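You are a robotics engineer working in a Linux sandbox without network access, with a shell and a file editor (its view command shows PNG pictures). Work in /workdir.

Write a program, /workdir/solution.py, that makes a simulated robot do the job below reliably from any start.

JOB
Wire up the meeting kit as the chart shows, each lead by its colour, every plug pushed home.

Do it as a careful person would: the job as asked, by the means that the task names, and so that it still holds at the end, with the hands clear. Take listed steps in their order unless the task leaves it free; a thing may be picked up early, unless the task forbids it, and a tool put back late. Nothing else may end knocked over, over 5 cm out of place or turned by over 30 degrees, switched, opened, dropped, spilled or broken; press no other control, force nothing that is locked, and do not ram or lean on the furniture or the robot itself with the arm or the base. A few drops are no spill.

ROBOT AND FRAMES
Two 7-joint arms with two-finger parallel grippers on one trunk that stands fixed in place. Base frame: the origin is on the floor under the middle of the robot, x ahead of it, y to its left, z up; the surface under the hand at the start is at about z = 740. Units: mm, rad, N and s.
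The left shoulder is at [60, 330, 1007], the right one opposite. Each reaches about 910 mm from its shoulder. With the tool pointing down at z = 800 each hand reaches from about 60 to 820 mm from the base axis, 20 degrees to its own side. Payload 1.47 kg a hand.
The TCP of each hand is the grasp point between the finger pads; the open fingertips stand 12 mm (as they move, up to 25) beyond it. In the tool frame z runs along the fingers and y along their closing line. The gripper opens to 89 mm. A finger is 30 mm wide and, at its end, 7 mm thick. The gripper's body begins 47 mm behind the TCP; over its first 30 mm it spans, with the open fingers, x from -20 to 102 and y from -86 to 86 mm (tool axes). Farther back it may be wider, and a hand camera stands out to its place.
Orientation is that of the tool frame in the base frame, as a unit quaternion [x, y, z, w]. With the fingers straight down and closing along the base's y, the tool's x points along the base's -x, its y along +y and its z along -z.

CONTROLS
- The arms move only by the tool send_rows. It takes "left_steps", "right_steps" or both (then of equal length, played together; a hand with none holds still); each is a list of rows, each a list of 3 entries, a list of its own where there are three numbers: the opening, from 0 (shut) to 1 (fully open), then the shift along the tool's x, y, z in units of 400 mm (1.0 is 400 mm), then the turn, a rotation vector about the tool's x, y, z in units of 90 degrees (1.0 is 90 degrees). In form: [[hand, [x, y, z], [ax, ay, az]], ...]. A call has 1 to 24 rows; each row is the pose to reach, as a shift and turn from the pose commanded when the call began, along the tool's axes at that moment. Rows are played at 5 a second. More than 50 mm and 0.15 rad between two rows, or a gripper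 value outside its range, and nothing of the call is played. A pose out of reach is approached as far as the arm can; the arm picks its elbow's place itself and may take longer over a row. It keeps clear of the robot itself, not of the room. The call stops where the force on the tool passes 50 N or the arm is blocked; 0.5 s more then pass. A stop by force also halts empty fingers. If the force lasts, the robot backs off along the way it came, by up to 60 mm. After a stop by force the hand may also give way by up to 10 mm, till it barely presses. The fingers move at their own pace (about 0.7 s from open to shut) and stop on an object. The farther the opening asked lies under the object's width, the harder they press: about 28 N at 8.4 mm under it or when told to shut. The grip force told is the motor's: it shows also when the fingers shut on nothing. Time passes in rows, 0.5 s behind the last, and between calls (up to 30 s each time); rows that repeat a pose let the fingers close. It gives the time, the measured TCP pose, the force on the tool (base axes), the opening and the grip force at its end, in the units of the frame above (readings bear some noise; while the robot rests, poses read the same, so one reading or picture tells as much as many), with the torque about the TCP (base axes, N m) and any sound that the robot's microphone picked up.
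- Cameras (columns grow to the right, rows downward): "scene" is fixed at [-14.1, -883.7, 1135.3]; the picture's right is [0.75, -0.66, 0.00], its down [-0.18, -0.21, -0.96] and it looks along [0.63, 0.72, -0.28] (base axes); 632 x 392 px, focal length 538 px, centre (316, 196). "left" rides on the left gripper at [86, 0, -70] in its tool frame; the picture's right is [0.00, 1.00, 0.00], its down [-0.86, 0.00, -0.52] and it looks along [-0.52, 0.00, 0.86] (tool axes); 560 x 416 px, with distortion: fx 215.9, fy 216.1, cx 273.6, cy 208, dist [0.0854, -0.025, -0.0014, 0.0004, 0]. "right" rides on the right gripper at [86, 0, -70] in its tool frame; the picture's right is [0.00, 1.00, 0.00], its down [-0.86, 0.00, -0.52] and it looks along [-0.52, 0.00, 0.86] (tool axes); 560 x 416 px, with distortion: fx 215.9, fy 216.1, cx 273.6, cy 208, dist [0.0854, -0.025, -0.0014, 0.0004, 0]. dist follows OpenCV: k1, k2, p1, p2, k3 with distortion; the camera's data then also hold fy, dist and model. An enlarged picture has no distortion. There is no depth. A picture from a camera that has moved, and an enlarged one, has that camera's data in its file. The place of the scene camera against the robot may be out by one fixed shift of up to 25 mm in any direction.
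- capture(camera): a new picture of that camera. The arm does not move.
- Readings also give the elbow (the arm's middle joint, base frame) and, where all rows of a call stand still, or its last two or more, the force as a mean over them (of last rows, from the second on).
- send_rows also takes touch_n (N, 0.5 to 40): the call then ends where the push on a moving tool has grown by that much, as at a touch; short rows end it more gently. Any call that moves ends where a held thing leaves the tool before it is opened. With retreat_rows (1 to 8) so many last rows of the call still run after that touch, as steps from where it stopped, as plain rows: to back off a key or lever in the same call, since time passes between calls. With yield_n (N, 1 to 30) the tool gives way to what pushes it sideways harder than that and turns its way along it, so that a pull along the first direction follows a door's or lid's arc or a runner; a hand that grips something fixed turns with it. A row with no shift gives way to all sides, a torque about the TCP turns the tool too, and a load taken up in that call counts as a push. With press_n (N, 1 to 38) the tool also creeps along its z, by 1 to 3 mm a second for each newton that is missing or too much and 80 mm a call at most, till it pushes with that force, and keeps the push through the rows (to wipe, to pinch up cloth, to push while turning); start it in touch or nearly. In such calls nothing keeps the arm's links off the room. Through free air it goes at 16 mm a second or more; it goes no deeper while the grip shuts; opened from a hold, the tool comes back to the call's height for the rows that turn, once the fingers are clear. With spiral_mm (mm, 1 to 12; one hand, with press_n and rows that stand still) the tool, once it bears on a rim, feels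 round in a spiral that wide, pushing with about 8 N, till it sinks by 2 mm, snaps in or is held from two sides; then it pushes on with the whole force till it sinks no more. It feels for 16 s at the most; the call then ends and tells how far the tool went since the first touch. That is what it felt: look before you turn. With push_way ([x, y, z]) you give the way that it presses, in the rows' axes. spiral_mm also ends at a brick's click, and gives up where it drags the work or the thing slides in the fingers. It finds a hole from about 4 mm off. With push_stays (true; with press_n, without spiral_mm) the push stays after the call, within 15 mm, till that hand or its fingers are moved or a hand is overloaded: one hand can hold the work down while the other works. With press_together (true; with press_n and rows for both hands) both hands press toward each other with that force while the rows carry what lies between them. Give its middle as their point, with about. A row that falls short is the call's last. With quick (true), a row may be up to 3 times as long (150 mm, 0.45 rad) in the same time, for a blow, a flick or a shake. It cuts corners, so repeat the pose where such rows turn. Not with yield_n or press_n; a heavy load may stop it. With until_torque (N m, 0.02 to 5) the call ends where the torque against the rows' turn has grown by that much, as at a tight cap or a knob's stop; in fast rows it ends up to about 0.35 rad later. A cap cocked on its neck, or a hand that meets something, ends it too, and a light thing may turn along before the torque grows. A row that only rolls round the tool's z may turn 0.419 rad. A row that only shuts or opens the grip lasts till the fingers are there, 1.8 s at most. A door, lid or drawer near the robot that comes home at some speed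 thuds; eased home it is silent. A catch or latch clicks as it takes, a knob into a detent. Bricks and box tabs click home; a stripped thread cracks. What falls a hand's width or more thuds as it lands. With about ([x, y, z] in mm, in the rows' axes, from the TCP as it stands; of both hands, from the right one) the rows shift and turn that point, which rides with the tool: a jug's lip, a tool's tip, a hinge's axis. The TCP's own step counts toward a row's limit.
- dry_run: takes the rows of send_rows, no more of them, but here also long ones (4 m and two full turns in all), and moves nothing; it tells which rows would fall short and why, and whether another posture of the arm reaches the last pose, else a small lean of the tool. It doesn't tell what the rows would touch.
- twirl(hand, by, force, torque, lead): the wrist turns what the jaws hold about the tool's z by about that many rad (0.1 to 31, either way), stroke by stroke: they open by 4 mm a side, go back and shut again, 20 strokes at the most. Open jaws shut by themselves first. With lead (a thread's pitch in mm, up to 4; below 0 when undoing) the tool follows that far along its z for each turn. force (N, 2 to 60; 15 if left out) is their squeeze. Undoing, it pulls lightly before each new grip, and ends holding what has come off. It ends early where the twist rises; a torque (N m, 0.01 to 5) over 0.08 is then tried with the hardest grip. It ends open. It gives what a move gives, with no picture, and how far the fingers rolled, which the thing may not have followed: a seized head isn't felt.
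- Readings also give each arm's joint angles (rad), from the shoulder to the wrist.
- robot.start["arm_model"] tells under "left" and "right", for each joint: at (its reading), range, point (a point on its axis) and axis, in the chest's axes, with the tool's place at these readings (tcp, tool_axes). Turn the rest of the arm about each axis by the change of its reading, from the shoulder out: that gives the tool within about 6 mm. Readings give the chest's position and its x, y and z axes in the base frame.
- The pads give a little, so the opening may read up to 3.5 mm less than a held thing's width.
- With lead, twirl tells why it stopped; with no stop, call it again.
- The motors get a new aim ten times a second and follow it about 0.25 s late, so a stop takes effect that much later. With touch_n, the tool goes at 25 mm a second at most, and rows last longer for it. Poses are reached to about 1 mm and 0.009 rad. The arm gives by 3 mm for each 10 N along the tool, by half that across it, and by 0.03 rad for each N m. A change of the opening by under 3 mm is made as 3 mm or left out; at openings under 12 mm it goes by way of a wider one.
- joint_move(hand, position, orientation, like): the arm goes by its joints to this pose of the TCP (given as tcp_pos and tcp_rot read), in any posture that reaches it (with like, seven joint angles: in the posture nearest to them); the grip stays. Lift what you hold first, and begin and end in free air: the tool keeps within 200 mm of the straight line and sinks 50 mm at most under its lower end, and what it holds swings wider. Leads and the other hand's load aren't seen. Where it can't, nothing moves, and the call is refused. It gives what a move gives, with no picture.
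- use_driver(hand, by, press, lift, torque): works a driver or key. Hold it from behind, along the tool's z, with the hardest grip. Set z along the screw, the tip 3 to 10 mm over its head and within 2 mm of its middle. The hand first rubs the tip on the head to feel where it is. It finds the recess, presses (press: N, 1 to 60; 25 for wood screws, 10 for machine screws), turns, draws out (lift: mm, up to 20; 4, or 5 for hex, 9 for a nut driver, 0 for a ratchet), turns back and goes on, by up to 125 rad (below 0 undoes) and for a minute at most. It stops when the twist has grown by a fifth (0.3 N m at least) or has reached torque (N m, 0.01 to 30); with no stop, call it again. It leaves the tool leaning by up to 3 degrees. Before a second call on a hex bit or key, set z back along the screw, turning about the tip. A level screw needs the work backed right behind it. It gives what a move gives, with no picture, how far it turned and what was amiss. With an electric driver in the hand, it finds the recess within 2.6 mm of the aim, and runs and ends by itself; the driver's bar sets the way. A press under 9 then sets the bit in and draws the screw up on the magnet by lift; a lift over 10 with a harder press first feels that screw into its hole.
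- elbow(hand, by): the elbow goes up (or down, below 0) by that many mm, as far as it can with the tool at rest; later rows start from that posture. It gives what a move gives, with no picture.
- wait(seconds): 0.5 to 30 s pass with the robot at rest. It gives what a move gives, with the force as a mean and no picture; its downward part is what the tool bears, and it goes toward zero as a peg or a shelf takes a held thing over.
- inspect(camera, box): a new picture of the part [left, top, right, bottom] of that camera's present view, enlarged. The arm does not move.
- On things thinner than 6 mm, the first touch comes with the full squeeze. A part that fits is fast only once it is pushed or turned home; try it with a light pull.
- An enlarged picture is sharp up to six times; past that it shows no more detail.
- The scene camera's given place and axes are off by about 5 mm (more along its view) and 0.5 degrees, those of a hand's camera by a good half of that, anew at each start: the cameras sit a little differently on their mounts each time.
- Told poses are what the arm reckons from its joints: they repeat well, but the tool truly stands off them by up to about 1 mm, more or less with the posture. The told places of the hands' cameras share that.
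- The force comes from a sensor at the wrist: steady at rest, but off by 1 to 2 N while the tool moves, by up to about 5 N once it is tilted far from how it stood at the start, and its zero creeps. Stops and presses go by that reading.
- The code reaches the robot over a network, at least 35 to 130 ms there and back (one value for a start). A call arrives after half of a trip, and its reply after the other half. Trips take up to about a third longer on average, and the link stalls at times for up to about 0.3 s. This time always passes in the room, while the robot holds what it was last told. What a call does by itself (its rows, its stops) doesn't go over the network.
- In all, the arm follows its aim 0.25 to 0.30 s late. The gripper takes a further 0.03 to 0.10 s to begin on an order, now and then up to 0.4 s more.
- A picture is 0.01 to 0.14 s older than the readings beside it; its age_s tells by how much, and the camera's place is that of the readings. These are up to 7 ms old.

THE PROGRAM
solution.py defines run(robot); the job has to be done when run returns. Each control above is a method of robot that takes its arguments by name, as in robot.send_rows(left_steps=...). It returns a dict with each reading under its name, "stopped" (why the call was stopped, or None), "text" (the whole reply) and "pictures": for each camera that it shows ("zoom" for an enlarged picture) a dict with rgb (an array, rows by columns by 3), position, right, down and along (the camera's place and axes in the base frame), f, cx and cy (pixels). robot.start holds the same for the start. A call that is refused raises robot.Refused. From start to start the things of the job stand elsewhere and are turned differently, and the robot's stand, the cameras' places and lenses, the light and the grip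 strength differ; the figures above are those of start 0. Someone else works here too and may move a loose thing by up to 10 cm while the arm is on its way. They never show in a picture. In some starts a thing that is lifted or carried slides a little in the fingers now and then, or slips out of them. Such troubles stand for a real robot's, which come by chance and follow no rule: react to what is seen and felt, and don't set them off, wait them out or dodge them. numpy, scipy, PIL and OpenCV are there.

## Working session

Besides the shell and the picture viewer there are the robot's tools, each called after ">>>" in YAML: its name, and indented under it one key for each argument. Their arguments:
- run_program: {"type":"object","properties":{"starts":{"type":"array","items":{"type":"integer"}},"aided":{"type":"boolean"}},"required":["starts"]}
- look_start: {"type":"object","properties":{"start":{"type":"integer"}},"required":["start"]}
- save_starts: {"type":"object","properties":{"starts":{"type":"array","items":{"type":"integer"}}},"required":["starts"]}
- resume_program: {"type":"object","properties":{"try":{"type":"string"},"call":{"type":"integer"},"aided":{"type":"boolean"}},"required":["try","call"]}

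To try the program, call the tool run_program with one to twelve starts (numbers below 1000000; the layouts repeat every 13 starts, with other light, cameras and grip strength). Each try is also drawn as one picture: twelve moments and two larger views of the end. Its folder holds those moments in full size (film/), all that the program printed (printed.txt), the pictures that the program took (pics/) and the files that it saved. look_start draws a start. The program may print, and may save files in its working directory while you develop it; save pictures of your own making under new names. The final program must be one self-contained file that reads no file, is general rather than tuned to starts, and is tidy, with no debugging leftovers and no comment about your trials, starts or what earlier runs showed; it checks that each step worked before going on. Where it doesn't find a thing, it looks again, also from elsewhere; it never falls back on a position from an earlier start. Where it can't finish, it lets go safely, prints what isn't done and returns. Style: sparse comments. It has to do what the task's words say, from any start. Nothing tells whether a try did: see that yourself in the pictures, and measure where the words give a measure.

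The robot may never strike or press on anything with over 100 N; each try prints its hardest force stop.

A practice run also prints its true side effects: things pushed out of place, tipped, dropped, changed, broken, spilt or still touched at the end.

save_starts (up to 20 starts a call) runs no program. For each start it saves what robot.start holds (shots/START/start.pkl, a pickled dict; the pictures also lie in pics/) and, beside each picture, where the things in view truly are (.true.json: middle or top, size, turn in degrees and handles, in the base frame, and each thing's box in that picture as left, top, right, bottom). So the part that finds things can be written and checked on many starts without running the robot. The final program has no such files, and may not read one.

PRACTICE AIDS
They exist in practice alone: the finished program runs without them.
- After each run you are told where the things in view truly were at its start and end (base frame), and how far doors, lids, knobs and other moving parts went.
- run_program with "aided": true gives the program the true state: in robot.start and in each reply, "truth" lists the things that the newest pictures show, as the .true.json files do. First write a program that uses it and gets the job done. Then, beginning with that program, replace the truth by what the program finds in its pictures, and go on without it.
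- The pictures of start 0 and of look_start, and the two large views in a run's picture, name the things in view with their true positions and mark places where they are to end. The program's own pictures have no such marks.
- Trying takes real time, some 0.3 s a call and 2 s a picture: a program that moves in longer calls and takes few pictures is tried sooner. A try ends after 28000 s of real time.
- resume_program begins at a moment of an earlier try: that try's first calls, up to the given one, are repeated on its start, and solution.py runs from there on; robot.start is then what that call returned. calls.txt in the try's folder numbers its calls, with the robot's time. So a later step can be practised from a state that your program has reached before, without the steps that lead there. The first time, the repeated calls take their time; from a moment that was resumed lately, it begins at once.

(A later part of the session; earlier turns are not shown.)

```bash
cd /workdir; cat src/d_tangle.py src/e_arm.py
```

```text
def trace(sights, board, colour, ends, seated):
    """A lead's course from one plug's front to the other's, as points u + i * out that are a link apart."""
    spots = np.arange(BOARD_SPAN[0] - 120, BOARD_SPAN[1] + 120, 3.0) + 1j * np.arange(9, 340, 3.0)[:, None]
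    plugs = [board.place(end.place(corners(-LINK * np.arange(5), [0], [0]))) @ [1, 1j] for end in ends]
    lift = np.max([fast * ramp(abs(spots - plug[-1]), 100, 10) for plug, fast in zip(plugs, seated)], axis=0)
    points = board.point(spots.real, spots.imag, 3 + (SOCKET_HEIGHT - 3) * lift)
    layers = [np.dstack([cv2.dilate(sight.maps[colour], np.ones((2, 2))), sight.clutter, sight.usable]) for sight in sights]
    own, other, shown = np.max([sight.view.sample(points, layer.astype(np.float32))
                                for sight, layer in zip(sights, layers)], axis=0).transpose(2, 0, 1)
    cost = np.minimum(1 + 24 * (1 - own) ** 2, 25 - 20 * np.maximum(other, 1 - shown))
    cost[np.minimum(*[abs(spots - plug[1]) for plug in plugs]) < 24] = 200

    index = np.arange(cost.size).reshape(cost.shape)
    a = np.concatenate([index[:, :-1], index[:-1], index[:-1, :-1], index[:-1, 1:]], axis=None)
    b = np.concatenate([index[:, 1:], index[1:], index[1:, 1:], index[1:, :-1]], axis=None)
    spots, cost = spots.ravel(), cost.ravel()
    graph = sparse.csr_matrix(((cost[a] + cost[b]) * abs(spots[a] - spots[b]), (a, b)), (cost.size,) * 2)
    first, last = (abs(spots - 2 * plug[-1] + plug[-2]).argmin() for plug in plugs)
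    onward, path = dijkstra(graph, False, last, True)[1], [first]
    while path[-1] != last:
        path.append(onward[path[-1]])
    cord = ndimage.gaussian_filter1d(np.c_[spots[path].real, spots[path].imag], 2, axis=0, mode="nearest") @ [1, 1j]
    line = np.r_[plugs[0], cord, plugs[1][::-1]]
    run = np.r_[0, np.cumsum(abs(np.diff(line)))]
    return np.interp(np.linspace(0, run[-1], int(round(run[-1] / LINK)) + 1), run, line)


def dragged(lead, goal, pinned):
    """The shapes that a lead passes, as an elastic rod that rubs on the table, while its first plug goes in."""
    angles, link = np.unwrap(np.angle(np.diff(lead))), abs(np.diff(lead)).mean()
    count = len(angles)
    friction = link * np.r_[0.05 + ramp(link * np.arange(count - 4), 150, 250), np.full(4, 1e4 if pinned else 4.0)]
    bend = np.diff(np.eye(count), axis=0)
    spring = bend.T * np.r_[[300] * 3, np.ones(count - 7), [300] * 3] @ bend * CORD_STIFFNESS / link
    damping = np.eye(count) * 0.02 * CORD_STIFFNESS / link
    rest, shapes = angles.copy(), [lead]
    for share in np.linspace(0, 1, 7)[1:]:
        head = lead[0] + share * (goal - lead[0])
        angles[0] = rest[0] + share * wrap(np.pi / 2 - rest[0])
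        before = np.where(friction > 1e3, lead[1:], shapes[-1][1:])
        for _ in range(8):
            links = link * np.exp(1j * angles)
            slip = head + np.cumsum(links) - before
            sway = np.tril(np.tile(1j * links, (count, 1)))
            rub = sway.conj().T * (friction / np.maximum(abs(slip), 0.5))
            pull = (rub @ slip).real + spring @ (angles - rest)
            angles[1:] -= np.linalg.solve(((rub @ sway).real + spring + damping)[1:, 1:], pull[1:])
        shapes.append(head + np.r_[0, np.cumsum(link * np.exp(1j * angles))])
    return np.array(shapes)


class Stage:
    """A lead as it lies or will lie, and what it becomes as either loose end (0 or -1) goes in."""

    def __init__(self, lead, loose, sockets, swept=None):
        self.lead, self.loose, self.swept = lead, loose, swept
        self.raised = np.zeros(len(lead))
        self.next = {}
        for end in (0, -1):
            sense = 1 + 2 * end
            if end in loose:
                shapes = dragged(lead[::sense], sockets[end], len(loose) == 1)[:, ::sense]
                self.next[end] = Stage(shapes[-1], loose - {end}, sockets, shapes[2:-1].ravel())
            else:
                self.raised = np.maximum(self.raised, ramp(LINK * np.arange(len(lead))[::sense], 190, 120))

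    def gaps(self, end, points):
        """How far points are from the room that the fingers need about the plug at this end."""
        front, back = self.lead[end], self.lead[end + 3 + 6 * end]
        local = (points - front) * abs(front - back) / (front - back)
        return np.hypot(np.maximum(abs(local.real + 16) - 21, 0), np.maximum(abs(local.imag) - 18, 0))

    def awkward(self, end):
        """How badly the plug at this end lies: against the board, or turned far from it."""
        front, back = self.lead[end], self.lead[end + 3 + 6 * end]
        return ramp(front.imag, 20, 8) + 0.5 * ramp(abs(np.angle((front - back) * 1j)), 0.8, 1.8)

    def hindered(self, end, other):
        """How much another lead is in the way of taking the plug at this end."""
        blur = 4 + 10 * (other.swept is not None) + 6 * (self.swept is not None)
        beside = np.exp(-(self.gaps(end, other.lead) / blur) ** 2) * (1 + other.raised)
        neck = self.lead[::1 + 2 * end][5:10, None]
        return beside.max() + 0.4 * (np.exp(-(abs(neck - other.lead) / 15) ** 2) * other.raised).max()

    def jostled(self, other):
        """How much the other lead brushed this one's loose plugs on its way."""
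        return sum(0.5 * np.exp(-(self.gaps(end, other.swept).min() / 8) ** 2) for end in self.loose)


def first_moves(stages):
    """For each (lead, end), the trouble that the whole job will be if that plug goes in next."""
    hindered, jostled = lru_cache(None)(Stage.hindered), lru_cache(None)(Stage.jostled)
    awkward = lru_cache(None)(Stage.awkward)

    @lru_cache(None)
    def outlook(state):
        costs = {}
        for k, stage in enumerate(state):
            for end, after in stage.next.items():
                now = sum(hindered(stage, end, other) + jostled(other, after) for other in state if other is not stage)
                later = outlook(state[:k] + (after,) + state[k + 1:])
                costs[k, end] = now + awkward(stage, end) + 0.98 * min(later.values(), default=0.0)
        return costs

    return outlook(tuple(stages))

class Chain:
    """One arm's kinematics, to choose postures that keep its joints and its elbow in bounds."""

    def __init__(self, start, name):
        model = start["arm_model"][name]
        chest = Pose(np.array(start["chest position"], float), np.array(start["chest axes"], float).T)
        self.rest, self.limits = np.array(model["at"]), np.array(model["range"])
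        self.points = chest.place(model["point"])
        self.spins = np.array(model["axis"]) @ chest.axes.T
        self.spins /= np.linalg.norm(self.spins, axis=1)[:, None]
        self.tool = Pose(np.array(model["tcp"]), np.array(model["tool_axes"]).T).carried_by(chest)
        self.side = np.sign(self.points[0, 1])
        self.elbow_limit = abs(self.points[0, 1]) + ELBOW_ROOM[name]

    def forward(self, joints):
        """The tool's pose, the Jacobian (m, rad) and the elbow's place."""
        turns = Rotation.from_rotvec(self.spins * (joints - self.rest)[:, None]).as_matrix()
        axes, shift = np.eye(3), np.zeros(3)
        points, spins = np.zeros((7, 3)), np.zeros((7, 3))
        for k in range(7):
            points[k], spins[k] = axes @ self.points[k] + shift, axes @ self.spins[k]
            axes = axes @ turns[k]
            shift = points[k] - axes @ self.points[k]
        tool = self.tool.carried_by(Pose(shift, axes))
        return tool, np.vstack([np.cross(spins, tool.at - points).T / 1000, spins.T]), points[3]

    def settle(self, joints, goal, rounds=3):
        for _ in range(rounds):
            tool, jacobian, _ = self.forward(joints)
            miss = np.r_[(goal.at - tool.at) / 1000, Rotation.from_matrix(goal.axes @ tool.axes.T).as_rotvec()]
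            joints = joints + jacobian.T @ np.linalg.solve(jacobian @ jacobian.T + 2e-5 * np.eye(6), miss)
        return joints

    def follow(self, joints, goal):
        """The postures that the arm passes on a straight way to the goal."""
        passed = []
        for pose in between(self.forward(joints)[0], goal, 30.0, 0.15):
            joints = self.settle(joints, pose, 1)
            passed.append(joints)
        return passed[:-1] + [self.settle(joints, goal)]

    def postures(self, goal):
        """Postures that reach the goal, each with how far its elbow is swung from the top."""
        reach = goal.at - self.points[0]
        joints = np.array([np.arctan2(reach[1], reach[0]) * self.spins[0, 2], 0.3, 0, 2.0, 0, 0.8, 0])
        tool, jacobian, _ = self.forward(joints)
        joints[6] = wrap(goal.yaw - tool.yaw) * np.sign(jacobian[5, 6])
        top = self.follow(joints, goal)[-1]
        found = [(top, 0.0)]
        for sense in (1, -1):
            joints, way = top, sense * np.eye(7)[0]
            for count in range(1, 17):
                idle = np.linalg.svd(self.forward(joints)[1])[2][-1]
                way = idle * np.sign(idle @ way)
                joints = self.settle(joints + 0.2 * way, goal, 2)
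                found.append((joints, 0.2 * count))
        return [(np.r_[joints[:6], wrap(joints[6])], swing) for joints, swing in found]

    def strain(self, joints):
        """0 for an easy posture, more near a bound, infinite beyond one."""
        room = np.minimum(joints - self.limits[:, 0], self.limits[:, 1] - joints).min()
        elbow = self.forward(joints)[2]
        outward = self.side * elbow[1]
        if room < 0.06 or joints[3] < 0.62 or not 40 < outward < self.elbow_limit or elbow[2] < 1080:
            return np.inf
        return 12 * max(0.0, 0.25 - room) + 4 * max(0.0, 0.95 - joints[3])

    def plan(self, poses, present):
        """The best posture in which to begin a way through the poses, and its cost."""
        best = (np.inf, None)
        for first, swing in sorted(self.postures(poses[0]), key=lambda found: found[1]):
            cost = 0.5 * swing + 0.08 * abs(first - present).max()
            joints, worst = first, 0.0
            for pose in poses:
                if cost + worst >= best[0]:
                    break
                passed = self.follow(joints, pose)
                joints = passed[-1]
                reached = np.linalg.norm(self.forward(joints)[0].at - pose.at) < 1.0
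                worst = max([worst] + [self.strain(j) for j in passed]) if reached else np.inf
            if cost + worst < best[0]:
                best = (cost + worst, first)
        return best


def between(start, goal, step, swing):
    """Evenly spaced poses after start, up to the goal."""
    shift = goal.at - start.at
    spin = Rotation.from_matrix(goal.axes @ start.axes.T).as_rotvec()
    count = int(max(1, np.ceil(np.linalg.norm(shift) / step), np.ceil(np.linalg.norm(spin) / swing)))
    return [Pose(start.at + shift * k / count, Rotation.from_rotvec(spin * k / count).as_matrix() @ start.axes)
            for k in range(1, count + 1)]


def shifted(pose, shift):
    return Pose(pose.at + shift, pose.axes)


class Hand:
    """One arm with its gripper and camera."""

    def __init__(self, robot, name):
        self.robot, self.name = robot, name
        self.chain = Chain(robot.start, name)
        self.mount, self.white, self.table = None, None, TABLE_GUESS
        self.note(robot.start)
        self.aim, self.grip = self.pose, self.opening
        self.wide = View(robot.start["pictures"][name], None, self.pose, self.opening)
        self.camera = Pose(self.wide.origin, self.wide.axes).seen_from(self.pose)

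    def note(self, reply):
        def read(key):
            return np.array(reply[self.name + "_" + key], float)

        self.pose = Pose(read("tcp_pos"), Rotation.from_quat(read("tcp_rot")).as_matrix())
        self.force, self.joints, self.opening = read("wrist_force"), read("joint angles"), float(read("opening"))
        self.stopped = reply["stopped"]
        self.heard = " ".join(line for line in reply["text"].splitlines() if line.startswith("heard"))
        dbg("  ", self.name, reply["time"], self.pose.at, "F", self.force, "o", self.opening, "j7", self.joints[6], "el", read("elbow")[1], self.heard, self.stopped or "")

    def move(self, *goals, opening=None, step=40.0, hold=0, **options):
        """Goes straight through the goals; False if the way was cut short."""
        if opening is not None:
            self.grip = float(np.clip(opening, 0, FULL_OPENING))
        poses = [self.aim]
        for goal in goals:
            poses += between(poses[-1], goal, step, 0.12)
        poses = poses[1:] + poses[-1:] * hold
        for first in range(0, len(poses), 24):
            chunk = poses[first:first + 24]
            rows = []
            for pose in chunk:
                at, axes = pose.seen_from(self.aim)
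                spin = Rotation.from_matrix(axes).as_rotvec() / (np.pi / 2)
                rows.append([self.grip / FULL_OPENING, (at / 400).tolist(), spin.tolist()])
            self.note(self.robot.send_rows(**{self.name + "_steps": rows}, **options))
            self.aim = self.pose if self.stopped else chunk[-1]
            if self.stopped:
                return False
        return True

    def set_fingers(self, opening):
        return self.move(opening=opening, hold=1 + int(abs(opening - self.opening) / 25))

    def trim(self, goal):
        """Takes up what the arm misses of a goal that it was sent to, in free air."""
        for _ in range(3):
            miss = goal.at - self.pose.at
            if np.linalg.norm(miss[1:]) < 0.5:
                break
            self.move(shifted(self.aim, 0.6 * miss * [0, 1, 1]), hold=1)
        self.aim = self.pose

    def feel_round(self, way, force):
        """Presses along the way and searches in a spiral for the hole."""
        rows = [[self.grip / FULL_OPENING, [0, 0, 0], [0, 0, 0]]] * 4
        self.note(self.robot.send_rows(**{self.name + "_steps": rows}, press_n=force, spiral_mm=5,
                                       push_way=(way @ self.aim.axes).tolist()))
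        self.aim = self.pose

    def travel(self, goal, posture):
        """Goes through free air to the goal, in the given posture."""
        try:
            self.note(self.robot.joint_move(hand=self.name, position=goal.at.tolist(), like=posture.tolist(),
                                            orientation=Rotation.from_matrix(goal.axes).as_quat().tolist()))
        except self.robot.Refused as refusal:
            dbg("REFUSED", refusal)
            return False
        self.aim = self.pose if self.stopped else goal
        return not self.stopped

    def go(self, *choices):
        """Travels to one of these poses; the earlier ones are preferred."""
        plans = [self.chain.plan([goal], self.joints) for goal in choices]
        for k in sorted(range(len(plans)), key=lambda k: plans[k][0] + 0.25 * k):
            if plans[k][1] is not None and self.travel(choices[k], plans[k][1]):
                return True
        return False

    def rise(self, height):
        """Goes straight up until the TCP is that high over the table."""
        return self.move(shifted(self.aim, UP * max(0.0, self.table + height - self.aim.at[2])), step=20)

    def look(self, point=None, zoom=1.0):
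        """A picture, enlarged about a point in the room if one is given."""
        if point is None:
            picture = truth(self.robot.capture(camera=self.name))["pictures"][self.name]
        else:
            self.wide.origin, self.wide.axes = self.camera.carried_by(self.pose)
            size = np.array(self.wide.rgb.shape[1::-1], float)
            half = size / zoom / 2
            middle = np.clip(np.nan_to_num(self.wide.project(point)), half, size - half)
            box = [int(round(edge)) for edge in np.r_[middle - half, middle + half]]
            picture = truth(self.robot.inspect(camera=self.name, box=box))["pictures"]["zoom"]
        axes = np.array([picture["right"], picture["down"], picture["along"]], float).T @ self.camera.axes.T
        self.pose = Pose(picture["position"] - axes @ self.camera.at, Rotation.from_matrix(axes).as_matrix())
        return keep(self, View(picture, self.mount, self.pose, self.opening))
```

```bash
cd /workdir; cat src/g_job.py
```

```text
class Stuck(Exception):
    """The job can't go on."""


Loose = namedtuple("Loose", "colour pose score sight")


class Job:
    def __init__(self, robot):
        self.hands = [Hand(robot, name) for name in HANDS]
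        self.board, self.wiring = None, {}
        self.seated, self.parked, self.sights = set(), set(), {}
        self.setbacks = Counter()
        self.tried, self.blanks = defaultdict(list), []

    def kind(self, colour):
        return KINDS[next(SOCKET_KIND[index] for index in self.wiring if self.wiring[index] == colour)]

    def open_sockets(self, colour=None):
        return [index for index in sorted(self.wiring)
                if index not in self.seated and colour in (None, self.wiring[index])]

    def seat(self, index, out=0.0):
        return Pose(self.board.socket(index) - out * self.board.inward, turn(self.board.yaw))

    def abreast(self, hand, aside):
        """The place along the board that lies so far to this hand's side of the robot."""
        return self.board.place([self.board.origin[0], hand.chain.side * aside, 0])[0]

    def station(self, hand, aside, out, height, yaw=0.0, lean=0.0):
        """Brings a hand before the board; the other one makes way."""
        side, u = hand.chain.side, self.abreast(hand, aside)
        self.make_way(hand)
        return hand.go(*[Pose(self.board.point(u, out, height), tool_axes(self.board.yaw + side * (yaw + more), lean))
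                         for more in (0.0, 0.12, 0.25, -0.25)])

    def make_way(self, hand):
        self.parked.discard(hand.name)
        for other in self.hands:
            if other is not hand:
                self.park(other)

    def park(self, hand):
        if hand.name in self.parked:
            return
        if hand.aim.at[2] < hand.table + HOVER_HEIGHT - 1:
            hand.rise(HOVER_HEIGHT)
        side, u = hand.chain.side, self.abreast(hand, 290)
        if not hand.go(*[Pose(self.board.point(u, out, 260), tool_axes(self.board.yaw + side * yaw))
                         for out, yaw in ((150, 0.0), (150, 0.15), (150, -0.15), (150, -0.3), (110, 0.3))]):
            raise Stuck("the %s hand can't get out of the way" % hand.name)
        self.parked.add(hand.name)

    def locate_board(self):
        views = [hand.wide for hand in self.hands]
        for ahead, aside in ((400, 200), (480, 260), (330, 200), (0, 0)):
            self.board, match = find_board(views, TABLE_GUESS)
            dbg("board", self.board.origin, self.board.yaw, match)
            if match > 0.6:
                return
            views = []
            for hand in self.hands if ahead else ():
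                place = np.array([ahead, hand.chain.side * aside, TABLE_GUESS + 250])
                hand.go(*[Pose(place, tool_axes(hand.chain.side * yaw)) for yaw in (0.0, 0.2, -0.3)])
                views.append(hand.look())
        raise Stuck("the kit wasn't found")

    def touch_table(self, hand, spot):
        """The table's height at a bare spot as this arm reckons it, or None."""
        above = np.r_[spot[:2], TABLE_GUESS + HOVER_HEIGHT]
        self.make_way(hand)
        if not hand.go(*[Pose(above, tool_axes(self.board.yaw + hand.chain.side * yaw)) for yaw in (0.1, 0.3, -0.3)]):
            return None
        hand.move(shifted(hand.aim, -45 * UP), opening=24, step=15, hold=1)
        rest = hand.force
        if not hand.move(shifted(hand.aim, -70 * UP), step=3, touch_n=3):
            hand.move(shifted(hand.aim, -3 * UP), hold=2)
        height = hand.pose.at[2] - finger_reach(hand.opening) if hand.force[2] - rest[2] > 1.5 else None
        hand.move(shifted(hand.aim, 80 * UP), opening=FULL_OPENING, step=20)
        dbg("touch", hand.name, height)
        return height

    def feel_table(self, hand):
        """Touches the table until two spots agree on its height."""
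        self.park(hand)
        view = hand.look()
        hand.white = table_white(view, self.board)
        sight, heights = Sight(view, hand.white, self.board), []
        for aside, out in ((120, 80), (260, 80), (190, 150), (120, 150), (300, 130)):
            near = self.board.point(self.abreast(hand, aside), out, 0)
            height = self.touch_table(hand, middle(sight.free_spot(near)))
            if height is not None:
                alike = [other for other in heights if abs(other - height) < 2.0]
                if alike:
                    hand.table = np.mean(alike + [height])
                    dbg("table", hand.name, hand.table)
                    return
                heights.append(height)
        raise Stuck("the table's height is unclear")

    def measure(self):
        """Finds the table's height, the sockets' places and how the cameras sit on the hands."""
        for hand in self.hands:
            self.feel_table(hand)
        table = np.mean([hand.table for hand in self.hands])
        self.board = Board(np.r_[self.board.origin[:2], table + SOCKET_HEIGHT], self.board.yaw)
        views = []
        for shift in (0, 45, -40):
            for hand in self.hands[::-1]:
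                for aside, out, height, yaw in ((70, 45, 110, 0.1), (140, 75, 110, 0.85), (170, 110, 100, 0.1),
                                                (280, 50, 125, 0.1)):
                    if self.station(hand, aside + shift, out, height, yaw):
                        views.append((hand.name, hand.look()))
            result = calibrate(views, self.board)
            if result is not None:
                self.board, mounts = result
                for hand in self.hands:
                    hand.mount = mounts[hand.name]
                return
            self.board = find_board([view for _, view in views], table)[0]
        raise Stuck("the sockets weren't found")

    def study_chart(self):
        centre = SOCKET_U[-1] / 2
        for hand, shift, out, zoom in ((1, 0, 150, 1.8), (0, 0, 150, 1.8), (1, 90, 110, 1.5), (0, -90, 110, 1.5),
                                       (1, 0, 190, 2.2)):
            hand = self.hands[hand]
            aside = hand.chain.side * self.board.point(centre + shift, 0, 0)[1]
            if self.station(hand, max(aside, -40), out, 340, 0.05, 0.6):
                view = hand.look(self.board.point(centre + shift, -200, 150), zoom)
                self.wiring = read_chart(view, self.board) or {}
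                dbg("chart", self.wiring)
                if self.wiring:
                    return
        raise Stuck("the chart couldn't be read")

    def sight(self, hand, point=None, zoom=1.0):
        hidden = [self.seat(index).place(np.vstack(plug_parts(KINDS[SOCKET_KIND[index]])[:2])) for index in self.seated]
        return Sight(hand.look(point, zoom), hand.white, self.board, hidden)

    def survey(self, effort):
        """The loose plugs that are still to go in; with effort, the hands look from nearer places too."""
        for hand in self.hands:
            self.park(hand)
        self.sights = {hand.name: self.sight(hand) for hand in self.hands}
        sights = list(self.sights.values())
        for hand in self.hands if effort else ():
            for aside in (40, 220, 400):
                if self.station(hand, aside, 220 - 50 * effort, 170, 0.3 * (effort - 1)):
                    sights.append(self.sight(hand))
        loose = []
        for colour in sorted({self.wiring[index] for index in self.open_sockets()}):
            found = []
            for sight in sights:
                for score, pose in sight.plugs(colour, self.kind(colour)):
                    ray = pose.at - sight.view.origin
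                    score -= 0.25 * max(0.0, np.hypot(*ray[:2]) / -ray[2] - 0.7)
                    score -= 0.2 * sum(np.linalg.norm(pose.at - at) < 15 for at in self.blanks)
                    if score > 0.8 - 0.12 * effort:
                        found.append(Loose(colour, pose, score, sight))
            best = []
            for plug in sorted(found, key=lambda plug: -plug.score):
                if all(np.linalg.norm(middle(plug.pose) - middle(other.pose)) > 24 for other in best):
                    best.append(plug)
            loose += best[:len(self.open_sockets(colour))]
        dbg("survey", effort, [(p.colour, self.board.place(p.pose.at).round().tolist(), round(p.pose.yaw, 2), round(float(p.score), 2)) for p in loose])
        return loose

    def socket_for(self, plug, loose):
        """The socket that keeps a lead's two ends from crossing."""
        sockets = self.open_sockets(plug.colour)
        u = self.board.place(plug.pose.at)[0]
        twins = [self.board.place(other.pose.at)[0] for other in loose if other.colour == plug.colour and other is not plug]
        return sockets[0] if u < (twins[0] if twins else SOCKET_U[sockets].mean()) else sockets[-1]

    def trouble(self, plug, loose):
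        """How hard a plug is to take now, and how much its lead would then get in the way of the others."""
        kind, index = self.kind(plug.colour), self.socket_for(plug, loose)
        others = [other for other in loose if other is not plug]
        cord = plug.sight.cord_after(plug.colour, plug.pose, self.board.socket(index))
        gaps = [np.linalg.norm((cord - middle(other.pose))[:, :2], axis=1).min() for other in others]
        cost = sum(np.exp(-(gap / 32) ** 2) for gap in gaps)

        # A short lead that is pushed together springs out; a lead's last end draws its whole cord in.
        twins = [other.pose.at for other in others if other.colour == plug.colour]
        span = np.linalg.norm(twins[0] - plug.pose.at) if twins else np.inf
        if span < SHORT_LEAD:
            cost += 1.5 * ramp(span - abs(self.board.place(twins[0])[0] - SOCKET_U[index]), 15, 70)
        if len(self.open_sockets(plug.colour)) == 1:
            first, last = SOCKET_U[[i for i in sorted(self.wiring) if self.wiring[i] == plug.colour]]
            cost += (last - first) / 400 * sum(first - 25 < self.board.place(other.pose.at)[0] < last + 25
                                               for other in others)

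        cost += min(4 * plug.sight.crowding(plug.pose, kind, plug.colour)[0], 0.6)
        cost += min(4 * plug.sight.covered(plug.pose, kind, plug.colour, 65), 0.4)
        return (cost + max(0.0, 1 - plug.score) + self.board.place(plug.pose.at)[1] / 2000
                + 0.15 * self.setbacks[plug.colour])

    def wire(self):
        effort = 0
        for _ in range(70):
            if not self.open_sockets() and self.verify():
                return
            loose = [plug for plug in self.survey(effort) if self.setbacks[plug.colour] < 14]
            if not loose:
                effort += 1
                if effort > 3:
                    raise Stuck("no plug is left that can be taken")
                continue
            effort = 0
            dbg("costs", [round(float(self.trouble(p, loose)), 2) for p in loose])
            plug = min(loose, key=lambda plug: self.trouble(plug, loose))
            index = self.socket_for(plug, loose)
            dbg("=== TAKE", plug.colour, index)
            if self.plug_in(plug, index):
                self.seated.add(index)
                self.tried, self.blanks = defaultdict(list), []
            else:
                dbg("=== SETBACK", plug.colour)
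                self.setbacks[plug.colour] += 1

    def tool_over(self, hand, pose, back, height, flip=False):
        at = pose.place([-back, 0, 0])
        return Pose(np.r_[at[:2], hand.table + height], tool_axes(pose.yaw + np.pi * flip))

    def approach(self, pose, index):
        """Brings a hand over a plug, in a posture that also serves for the way on.

        Returns the hand and whether it is turned round, so that it can only shift the plug.
        """
        goal = self.seat(index, 10)
        hands = sorted(self.hands, key=lambda hand: -hand.chain.side * (pose.at[1] + goal.at[1]))
        for flip in (False, True):
            for hand in hands:
                if min(hand.chain.side * pose.at[1], hand.chain.side * goal.at[1]) < -150 and hand is hands[1]:
                    continue
                last = self.seat(index, 90) if flip else goal
                way = [self.tool_over(hand, where, GRASPS[0].back, height, flip) for where, height in
                       ((pose, HOVER_HEIGHT), (pose, FINGER_LENGTH), (pose, CARRY_HEIGHT), (last, 48))]
                cost, posture = hand.chain.plan(way, hand.joints)
                dbg("plan", hand.name, flip, cost)
                if posture is not None:
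                    self.make_way(hand)
                    if hand.travel(way[0], posture):
                        return hand, flip
        return None, False

    def close_look(self, hand, colour, guess):
        """The pose of the plug that lies near the guess or None, whether it lies flat, and the sight of it."""
        kind = self.kind(colour)
        sight = self.sight(hand, middle(guess), 3.0)
        seen = [(score, rough) for score, rough in sight.plugs(colour, kind)[:3] if score > 0.6]
        best, most = None, max(0.3, 0.5 - 0.04 * self.setbacks[colour])
        for score, rough in seen:
            for start in (rough, rough.moved(np.array([-BODY_LENGTH, 0, 0, 0, 0, np.pi]))):
                pose, found = best_fit(sight.view, sight.rgb, colour, kind, start, (3, 3, 0.4, 0.03, 0.04, 0.15),
                                       (0, -5, -10, 5))
                dbg("close", score, found, pose.seen_from(guess).at, pose.seen_from(guess).yaw, pose.pitch)
                found -= np.linalg.norm(middle(pose) - middle(guess)) / 400 + 0.02 * abs(wrap(pose.yaw - guess.yaw))
                if found > most:
                    best, most = pose, found
        flat = best is not None
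        if not flat and seen and seen[0][0] > 0.9:
            best = seen[0][1]
        if best is None:
            return None, False, sight
        return Pose(np.r_[best.at[:2], hand.table + kind.height / 2], turn(best.yaw)), flat, sight

    def pick(self, hand, colour, pose, grasp, flip):
        """Closes the fingers on the plug; False, with the hand raised again, if they hold nothing."""
        low = self.tool_over(hand, pose, grasp.back, FINGER_LENGTH + grasp.rise, flip)
        opening = grasp_width(self.kind(colour), grasp) + 2 * grasp.gap
        hand.move(shifted(low, 55 * UP), opening=opening, step=15, hold=2)
        if hand.move(low, step=3, hold=1, touch_n=3.5) or hand.pose.at[2] - low.at[2] < 1.5:
            hand.set_fingers(0)
            dbg("width", hand.opening - self.kind(colour).width)
            if hand.opening > 2:
                return True
            hand.set_fingers(opening)
        hand.rise(HOVER_HEIGHT)
        return False

    def slide(self, hand, colour, pose, shift, flip):
        """Rests the shut fingertips on a plug that has no room beside it, and draws it over the table."""
        kind = self.kind(colour)
        back = BODY_LENGTH / 2 + 0.1 * shift @ pose.axes[:, 0]
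        aside = np.clip(shift @ pose.axes[:, 1], -0.8, 0.8) * pose.axes[:, 1]
        top = self.tool_over(hand, shifted(pose, aside), back, FINGER_LENGTH + kind.height, flip)
        hand.move(shifted(top, 45 * UP), opening=0, step=15, hold=3)
        if not hand.move(shifted(top, -5 * UP), step=4, touch_n=3) and hand.pose.at[2] < top.at[2] + 6:
            hand.move(shifted(hand.aim, -0.9 * UP), hold=2)
            hand.move(shifted(hand.aim, shift), step=3, touch_n=6)
        hand.rise(HOVER_HEIGHT)
        hand.set_fingers(24)

    def plug_in(self, plug, index):
        """One go at a plug. It ends with the hand empty and raised."""
        colour, kind, pose = plug.colour, self.kind(plug.colour), plug.pose
        for _ in range(4):
            guess = pose
            hand, flip = self.approach(guess, index)
            if hand is None:
                return False
            pose, flat, sight = self.close_look(hand, colour, guess)
            if pose is None:
                self.blanks.append(guess.at)
                return False
            if np.linalg.norm(pose.at - guess.at) < 20 and abs(wrap(pose.yaw - guess.yaw)) < 0.2:
                break
        else:
            pose, flat = guess, False
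        versus("hover", colour, kind, pose)

        tried = Counter(grasp for at, grasp in self.tried[colour] if np.linalg.norm(at - pose.at) < 20)
        costs = {grasp: grasp.cost + 6 * np.sqrt(share) for grasp, share in zip(GRASPS, sight.crowding(pose, kind, colour))}
        if flat:
            costs[None] = SLIDE_COST + 6 * np.sqrt(sight.covered(pose, kind, colour, BODY_LENGTH))
        grasp = min(costs, key=lambda grasp: costs[grasp] + 3 * tried[grasp])
        self.tried[colour].append((pose.at, grasp))
        dbg("grasp", GRASPS.index(grasp) if grasp else "S", np.array(list(costs.values())))
        if not flat:
            dbg("ROUGH")
        if grasp is None:
            dbg("slide", plug.sight.way_out(pose, kind))
            self.slide(hand, colour, pose, plug.sight.way_out(pose, kind), flip)
            return False
        if not self.pick(hand, colour, pose, grasp, flip):
            return False
        held = Pose(pose.seen_from(hand.pose).at * [1, 0, 1], tool_axes(np.pi * flip).T)
        firm = grasp.firm and flat and not flip and abs(hand.opening - kind.width) < 0.65
        if firm and self.insert(hand, colour, held, index):
            self.let_go(hand)
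            return True
        self.set_down(hand, colour, held, index)
        return False

    def tool_for(self, held, pose):
        """The tool's pose that puts the held plug at this pose."""
        axes = pose.axes @ held.axes.T
        return Pose(pose.at - axes @ held.at, axes)

    def carry(self, hand, goal):
        """Takes the held plug over the other leads to the goal; False if it snags or is lost."""
        width = hand.opening
        high = [Pose(np.r_[pose.at[:2], hand.table + CARRY_HEIGHT], pose.axes) for pose in (hand.aim, goal)]
        return hand.move(*high, goal, step=5, touch_n=5) and abs(hand.opening - width) < 1.5

    def in_hand(self, hand, colour, held, shifts=(0,)):
        """A picture of the plug in the fingers, its pose there, and how well that matches."""
        guess = held.carried_by(hand.pose)
        view = hand.look(guess.place([-5, 0, 0]), 3.5)
        pose, found = best_fit(view, view.rgb / hand.white, colour, self.kind(colour), guess,
                               (3, 1.5, 0.1, 0.01, 0.005, 0.01), shifts)
        versus("held", colour, self.kind(colour), guess)
        dbg("in hand", pose.seen_from(guess).at, found)
        return view, pose.seen_from(hand.pose), found

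    def insert(self, hand, colour, held, index):
        """Carries the plug to its socket and pushes it home; else leaves it in the hand, clear of the socket."""
        kind, inward, socket = self.kind(colour), self.board.inward, self.board.socket(index)
        _, first, first_found = self.in_hand(hand, colour, held, (0, -5, -10, 5))
        if -first.at[0] < 16.0:
            return False
        before = self.seat(index, kind.nose + STANDOFF)
        before = self.tool_for(held, shifted(before, UP * (hand.table - self.board.table + AIM_HIGH)))
        if not self.carry(hand, before):
            return False
        view, second, found = self.in_hand(hand, colour, first)
        if abs(second.at[0] - first.at[0]) > 1.8 or found < 0.45 * first_found:
            dbg("SLID")
            return False
        hole, match = find_socket(view, self.board, index, 4.0, hole_only=True)
        offset = (hole if match > 0.6 else socket) - second.carried_by(hand.pose).at
        shift = (offset @ self.board.along) * self.board.along + (offset @ inward - kind.nose - 5) * inward
        near = Pose(np.r_[(hand.pose.at + shift)[:2], before.at[2]], before.axes)
        dbg("hole", hole - socket, match, "shift", shift)
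        hand.move(near, step=4, hold=2)
        hand.trim(near)
        rest, width = hand.force, hand.opening
        home = self.push(hand, rest, 7.0)
        if not home and abs(hand.opening - width) < 1.5:
            dbg("SPIRAL")
            self.unload(hand)
            hand.move(near, step=4, hold=1)
            hand.feel_round(inward, 20)
            home = "snap" in hand.heard
            if (hand.pose.at - near.at) @ inward > 7 or home:
                home = self.push(hand, rest, 2.5, inside=True)
        if not home:
            self.unload(hand)
            hand.move(shifted(hand.aim, inward * ((before.at - hand.aim.at) @ inward)), step=4)
        return home

    def push(self, hand, rest, first_step, inside=False):
        """Pushes by small steps, giving way sideways, until the plug clicks or the force is too much."""
        inward, width = self.board.inward, hand.opening
        clicked, touch, step = inside and "snap" in hand.heard, None, first_step * inward
        for _ in range(30):
            hand.move(shifted(hand.aim, step), step=3, hold=2)
            if clicked:
                return True
            force, depth = hand.force - rest, hand.pose.at @ inward
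            push = -force @ inward
            clicked = "snap" in hand.heard
            if touch is None and push > 3:
                touch = depth
            inside = inside or (touch is not None and depth - touch > 1.5)
            if push > (MOST_PUSH if inside else 20) or hand.stopped or abs(hand.opening - width) > 1.5:
                return clicked
            step = (1.5 if clicked else 2.5) * inward + inside * np.clip(0.15 * (force + push * inward), -1, 1)
        return False

    def unload(self, hand):
        hand.move(hand.pose, step=5, hold=1)

    def let_go(self, hand):
        self.unload(hand)
        hand.set_fingers(max(hand.opening + 10, 14))
        hand.rise(HOVER_HEIGHT)

    def set_down(self, hand, colour, held, index):
        """Lays the plug, if it is still held, on bare table near its socket, pointing at the board."""
        kind = self.kind(colour)
        dbg("set down", hand.opening)
        if hand.opening > 2:
            near = (self.seat(index, 90).at + hand.pose.at) / 2
            spot = self.sights[hand.name].free_spot(near, colour)
            spot = Pose(np.r_[spot.at[:2], hand.table + kind.height / 2 + 0.5], spot.axes)
            if not self.carry(hand, self.tool_for(held, spot)) and hand.pose.at[2] > hand.table + 40:
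                hand.move(Pose(np.r_[hand.aim.at[:2], self.tool_for(held, spot).at[2]], hand.aim.axes), step=5, touch_n=4)
        self.let_go(hand)

    def verify(self):
        """Looks at every plugged socket; those whose plug isn't there count as open again."""
        for index in sorted(self.seated):
            seat, colour = self.seat(index), self.wiring[index]
            hand = max(self.hands, key=lambda hand: hand.chain.side * seat.at[1])
            for again in (False, True):
                if again or hand.name in self.parked or abs(hand.pose.at[1] - seat.at[1]) > 100:
                    self.station(hand, hand.chain.side * (seat.at[1] - 70 * (not again)), 30, 120, 0.1)
                view = hand.look(middle(seat), 4.0)
                pose, found = best_fit(view, view.rgb / hand.white, colour, self.kind(colour), seat,
                                       (3, 2, 0.3, 0.01, 0.01, 0.02), (0, -5))
                dbg("verify", index, colour, pose.seen_from(seat).at, found)
                if found > 0.35 and np.linalg.norm(pose.at - seat.at) < 4.5:
                    break
            else:
                self.seated.remove(index)
        return not self.open_sockets()

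    def finish(self):
        """Leaves both hands empty and clear of the kit."""
        for hand in self.hands:
            try:
                if hand.grip == 0 and hand.opening > 2:
                    low = np.r_[hand.aim.at[:2], hand.table + FINGER_LENGTH + 2]
                    hand.move(Pose(low, hand.aim.axes), step=5, touch_n=4)
                    self.let_go(hand)
                if self.board is not None:
                    self.park(hand)
            except (Stuck, hand.robot.Refused) as trouble:
                print("Not parked:", trouble)
```

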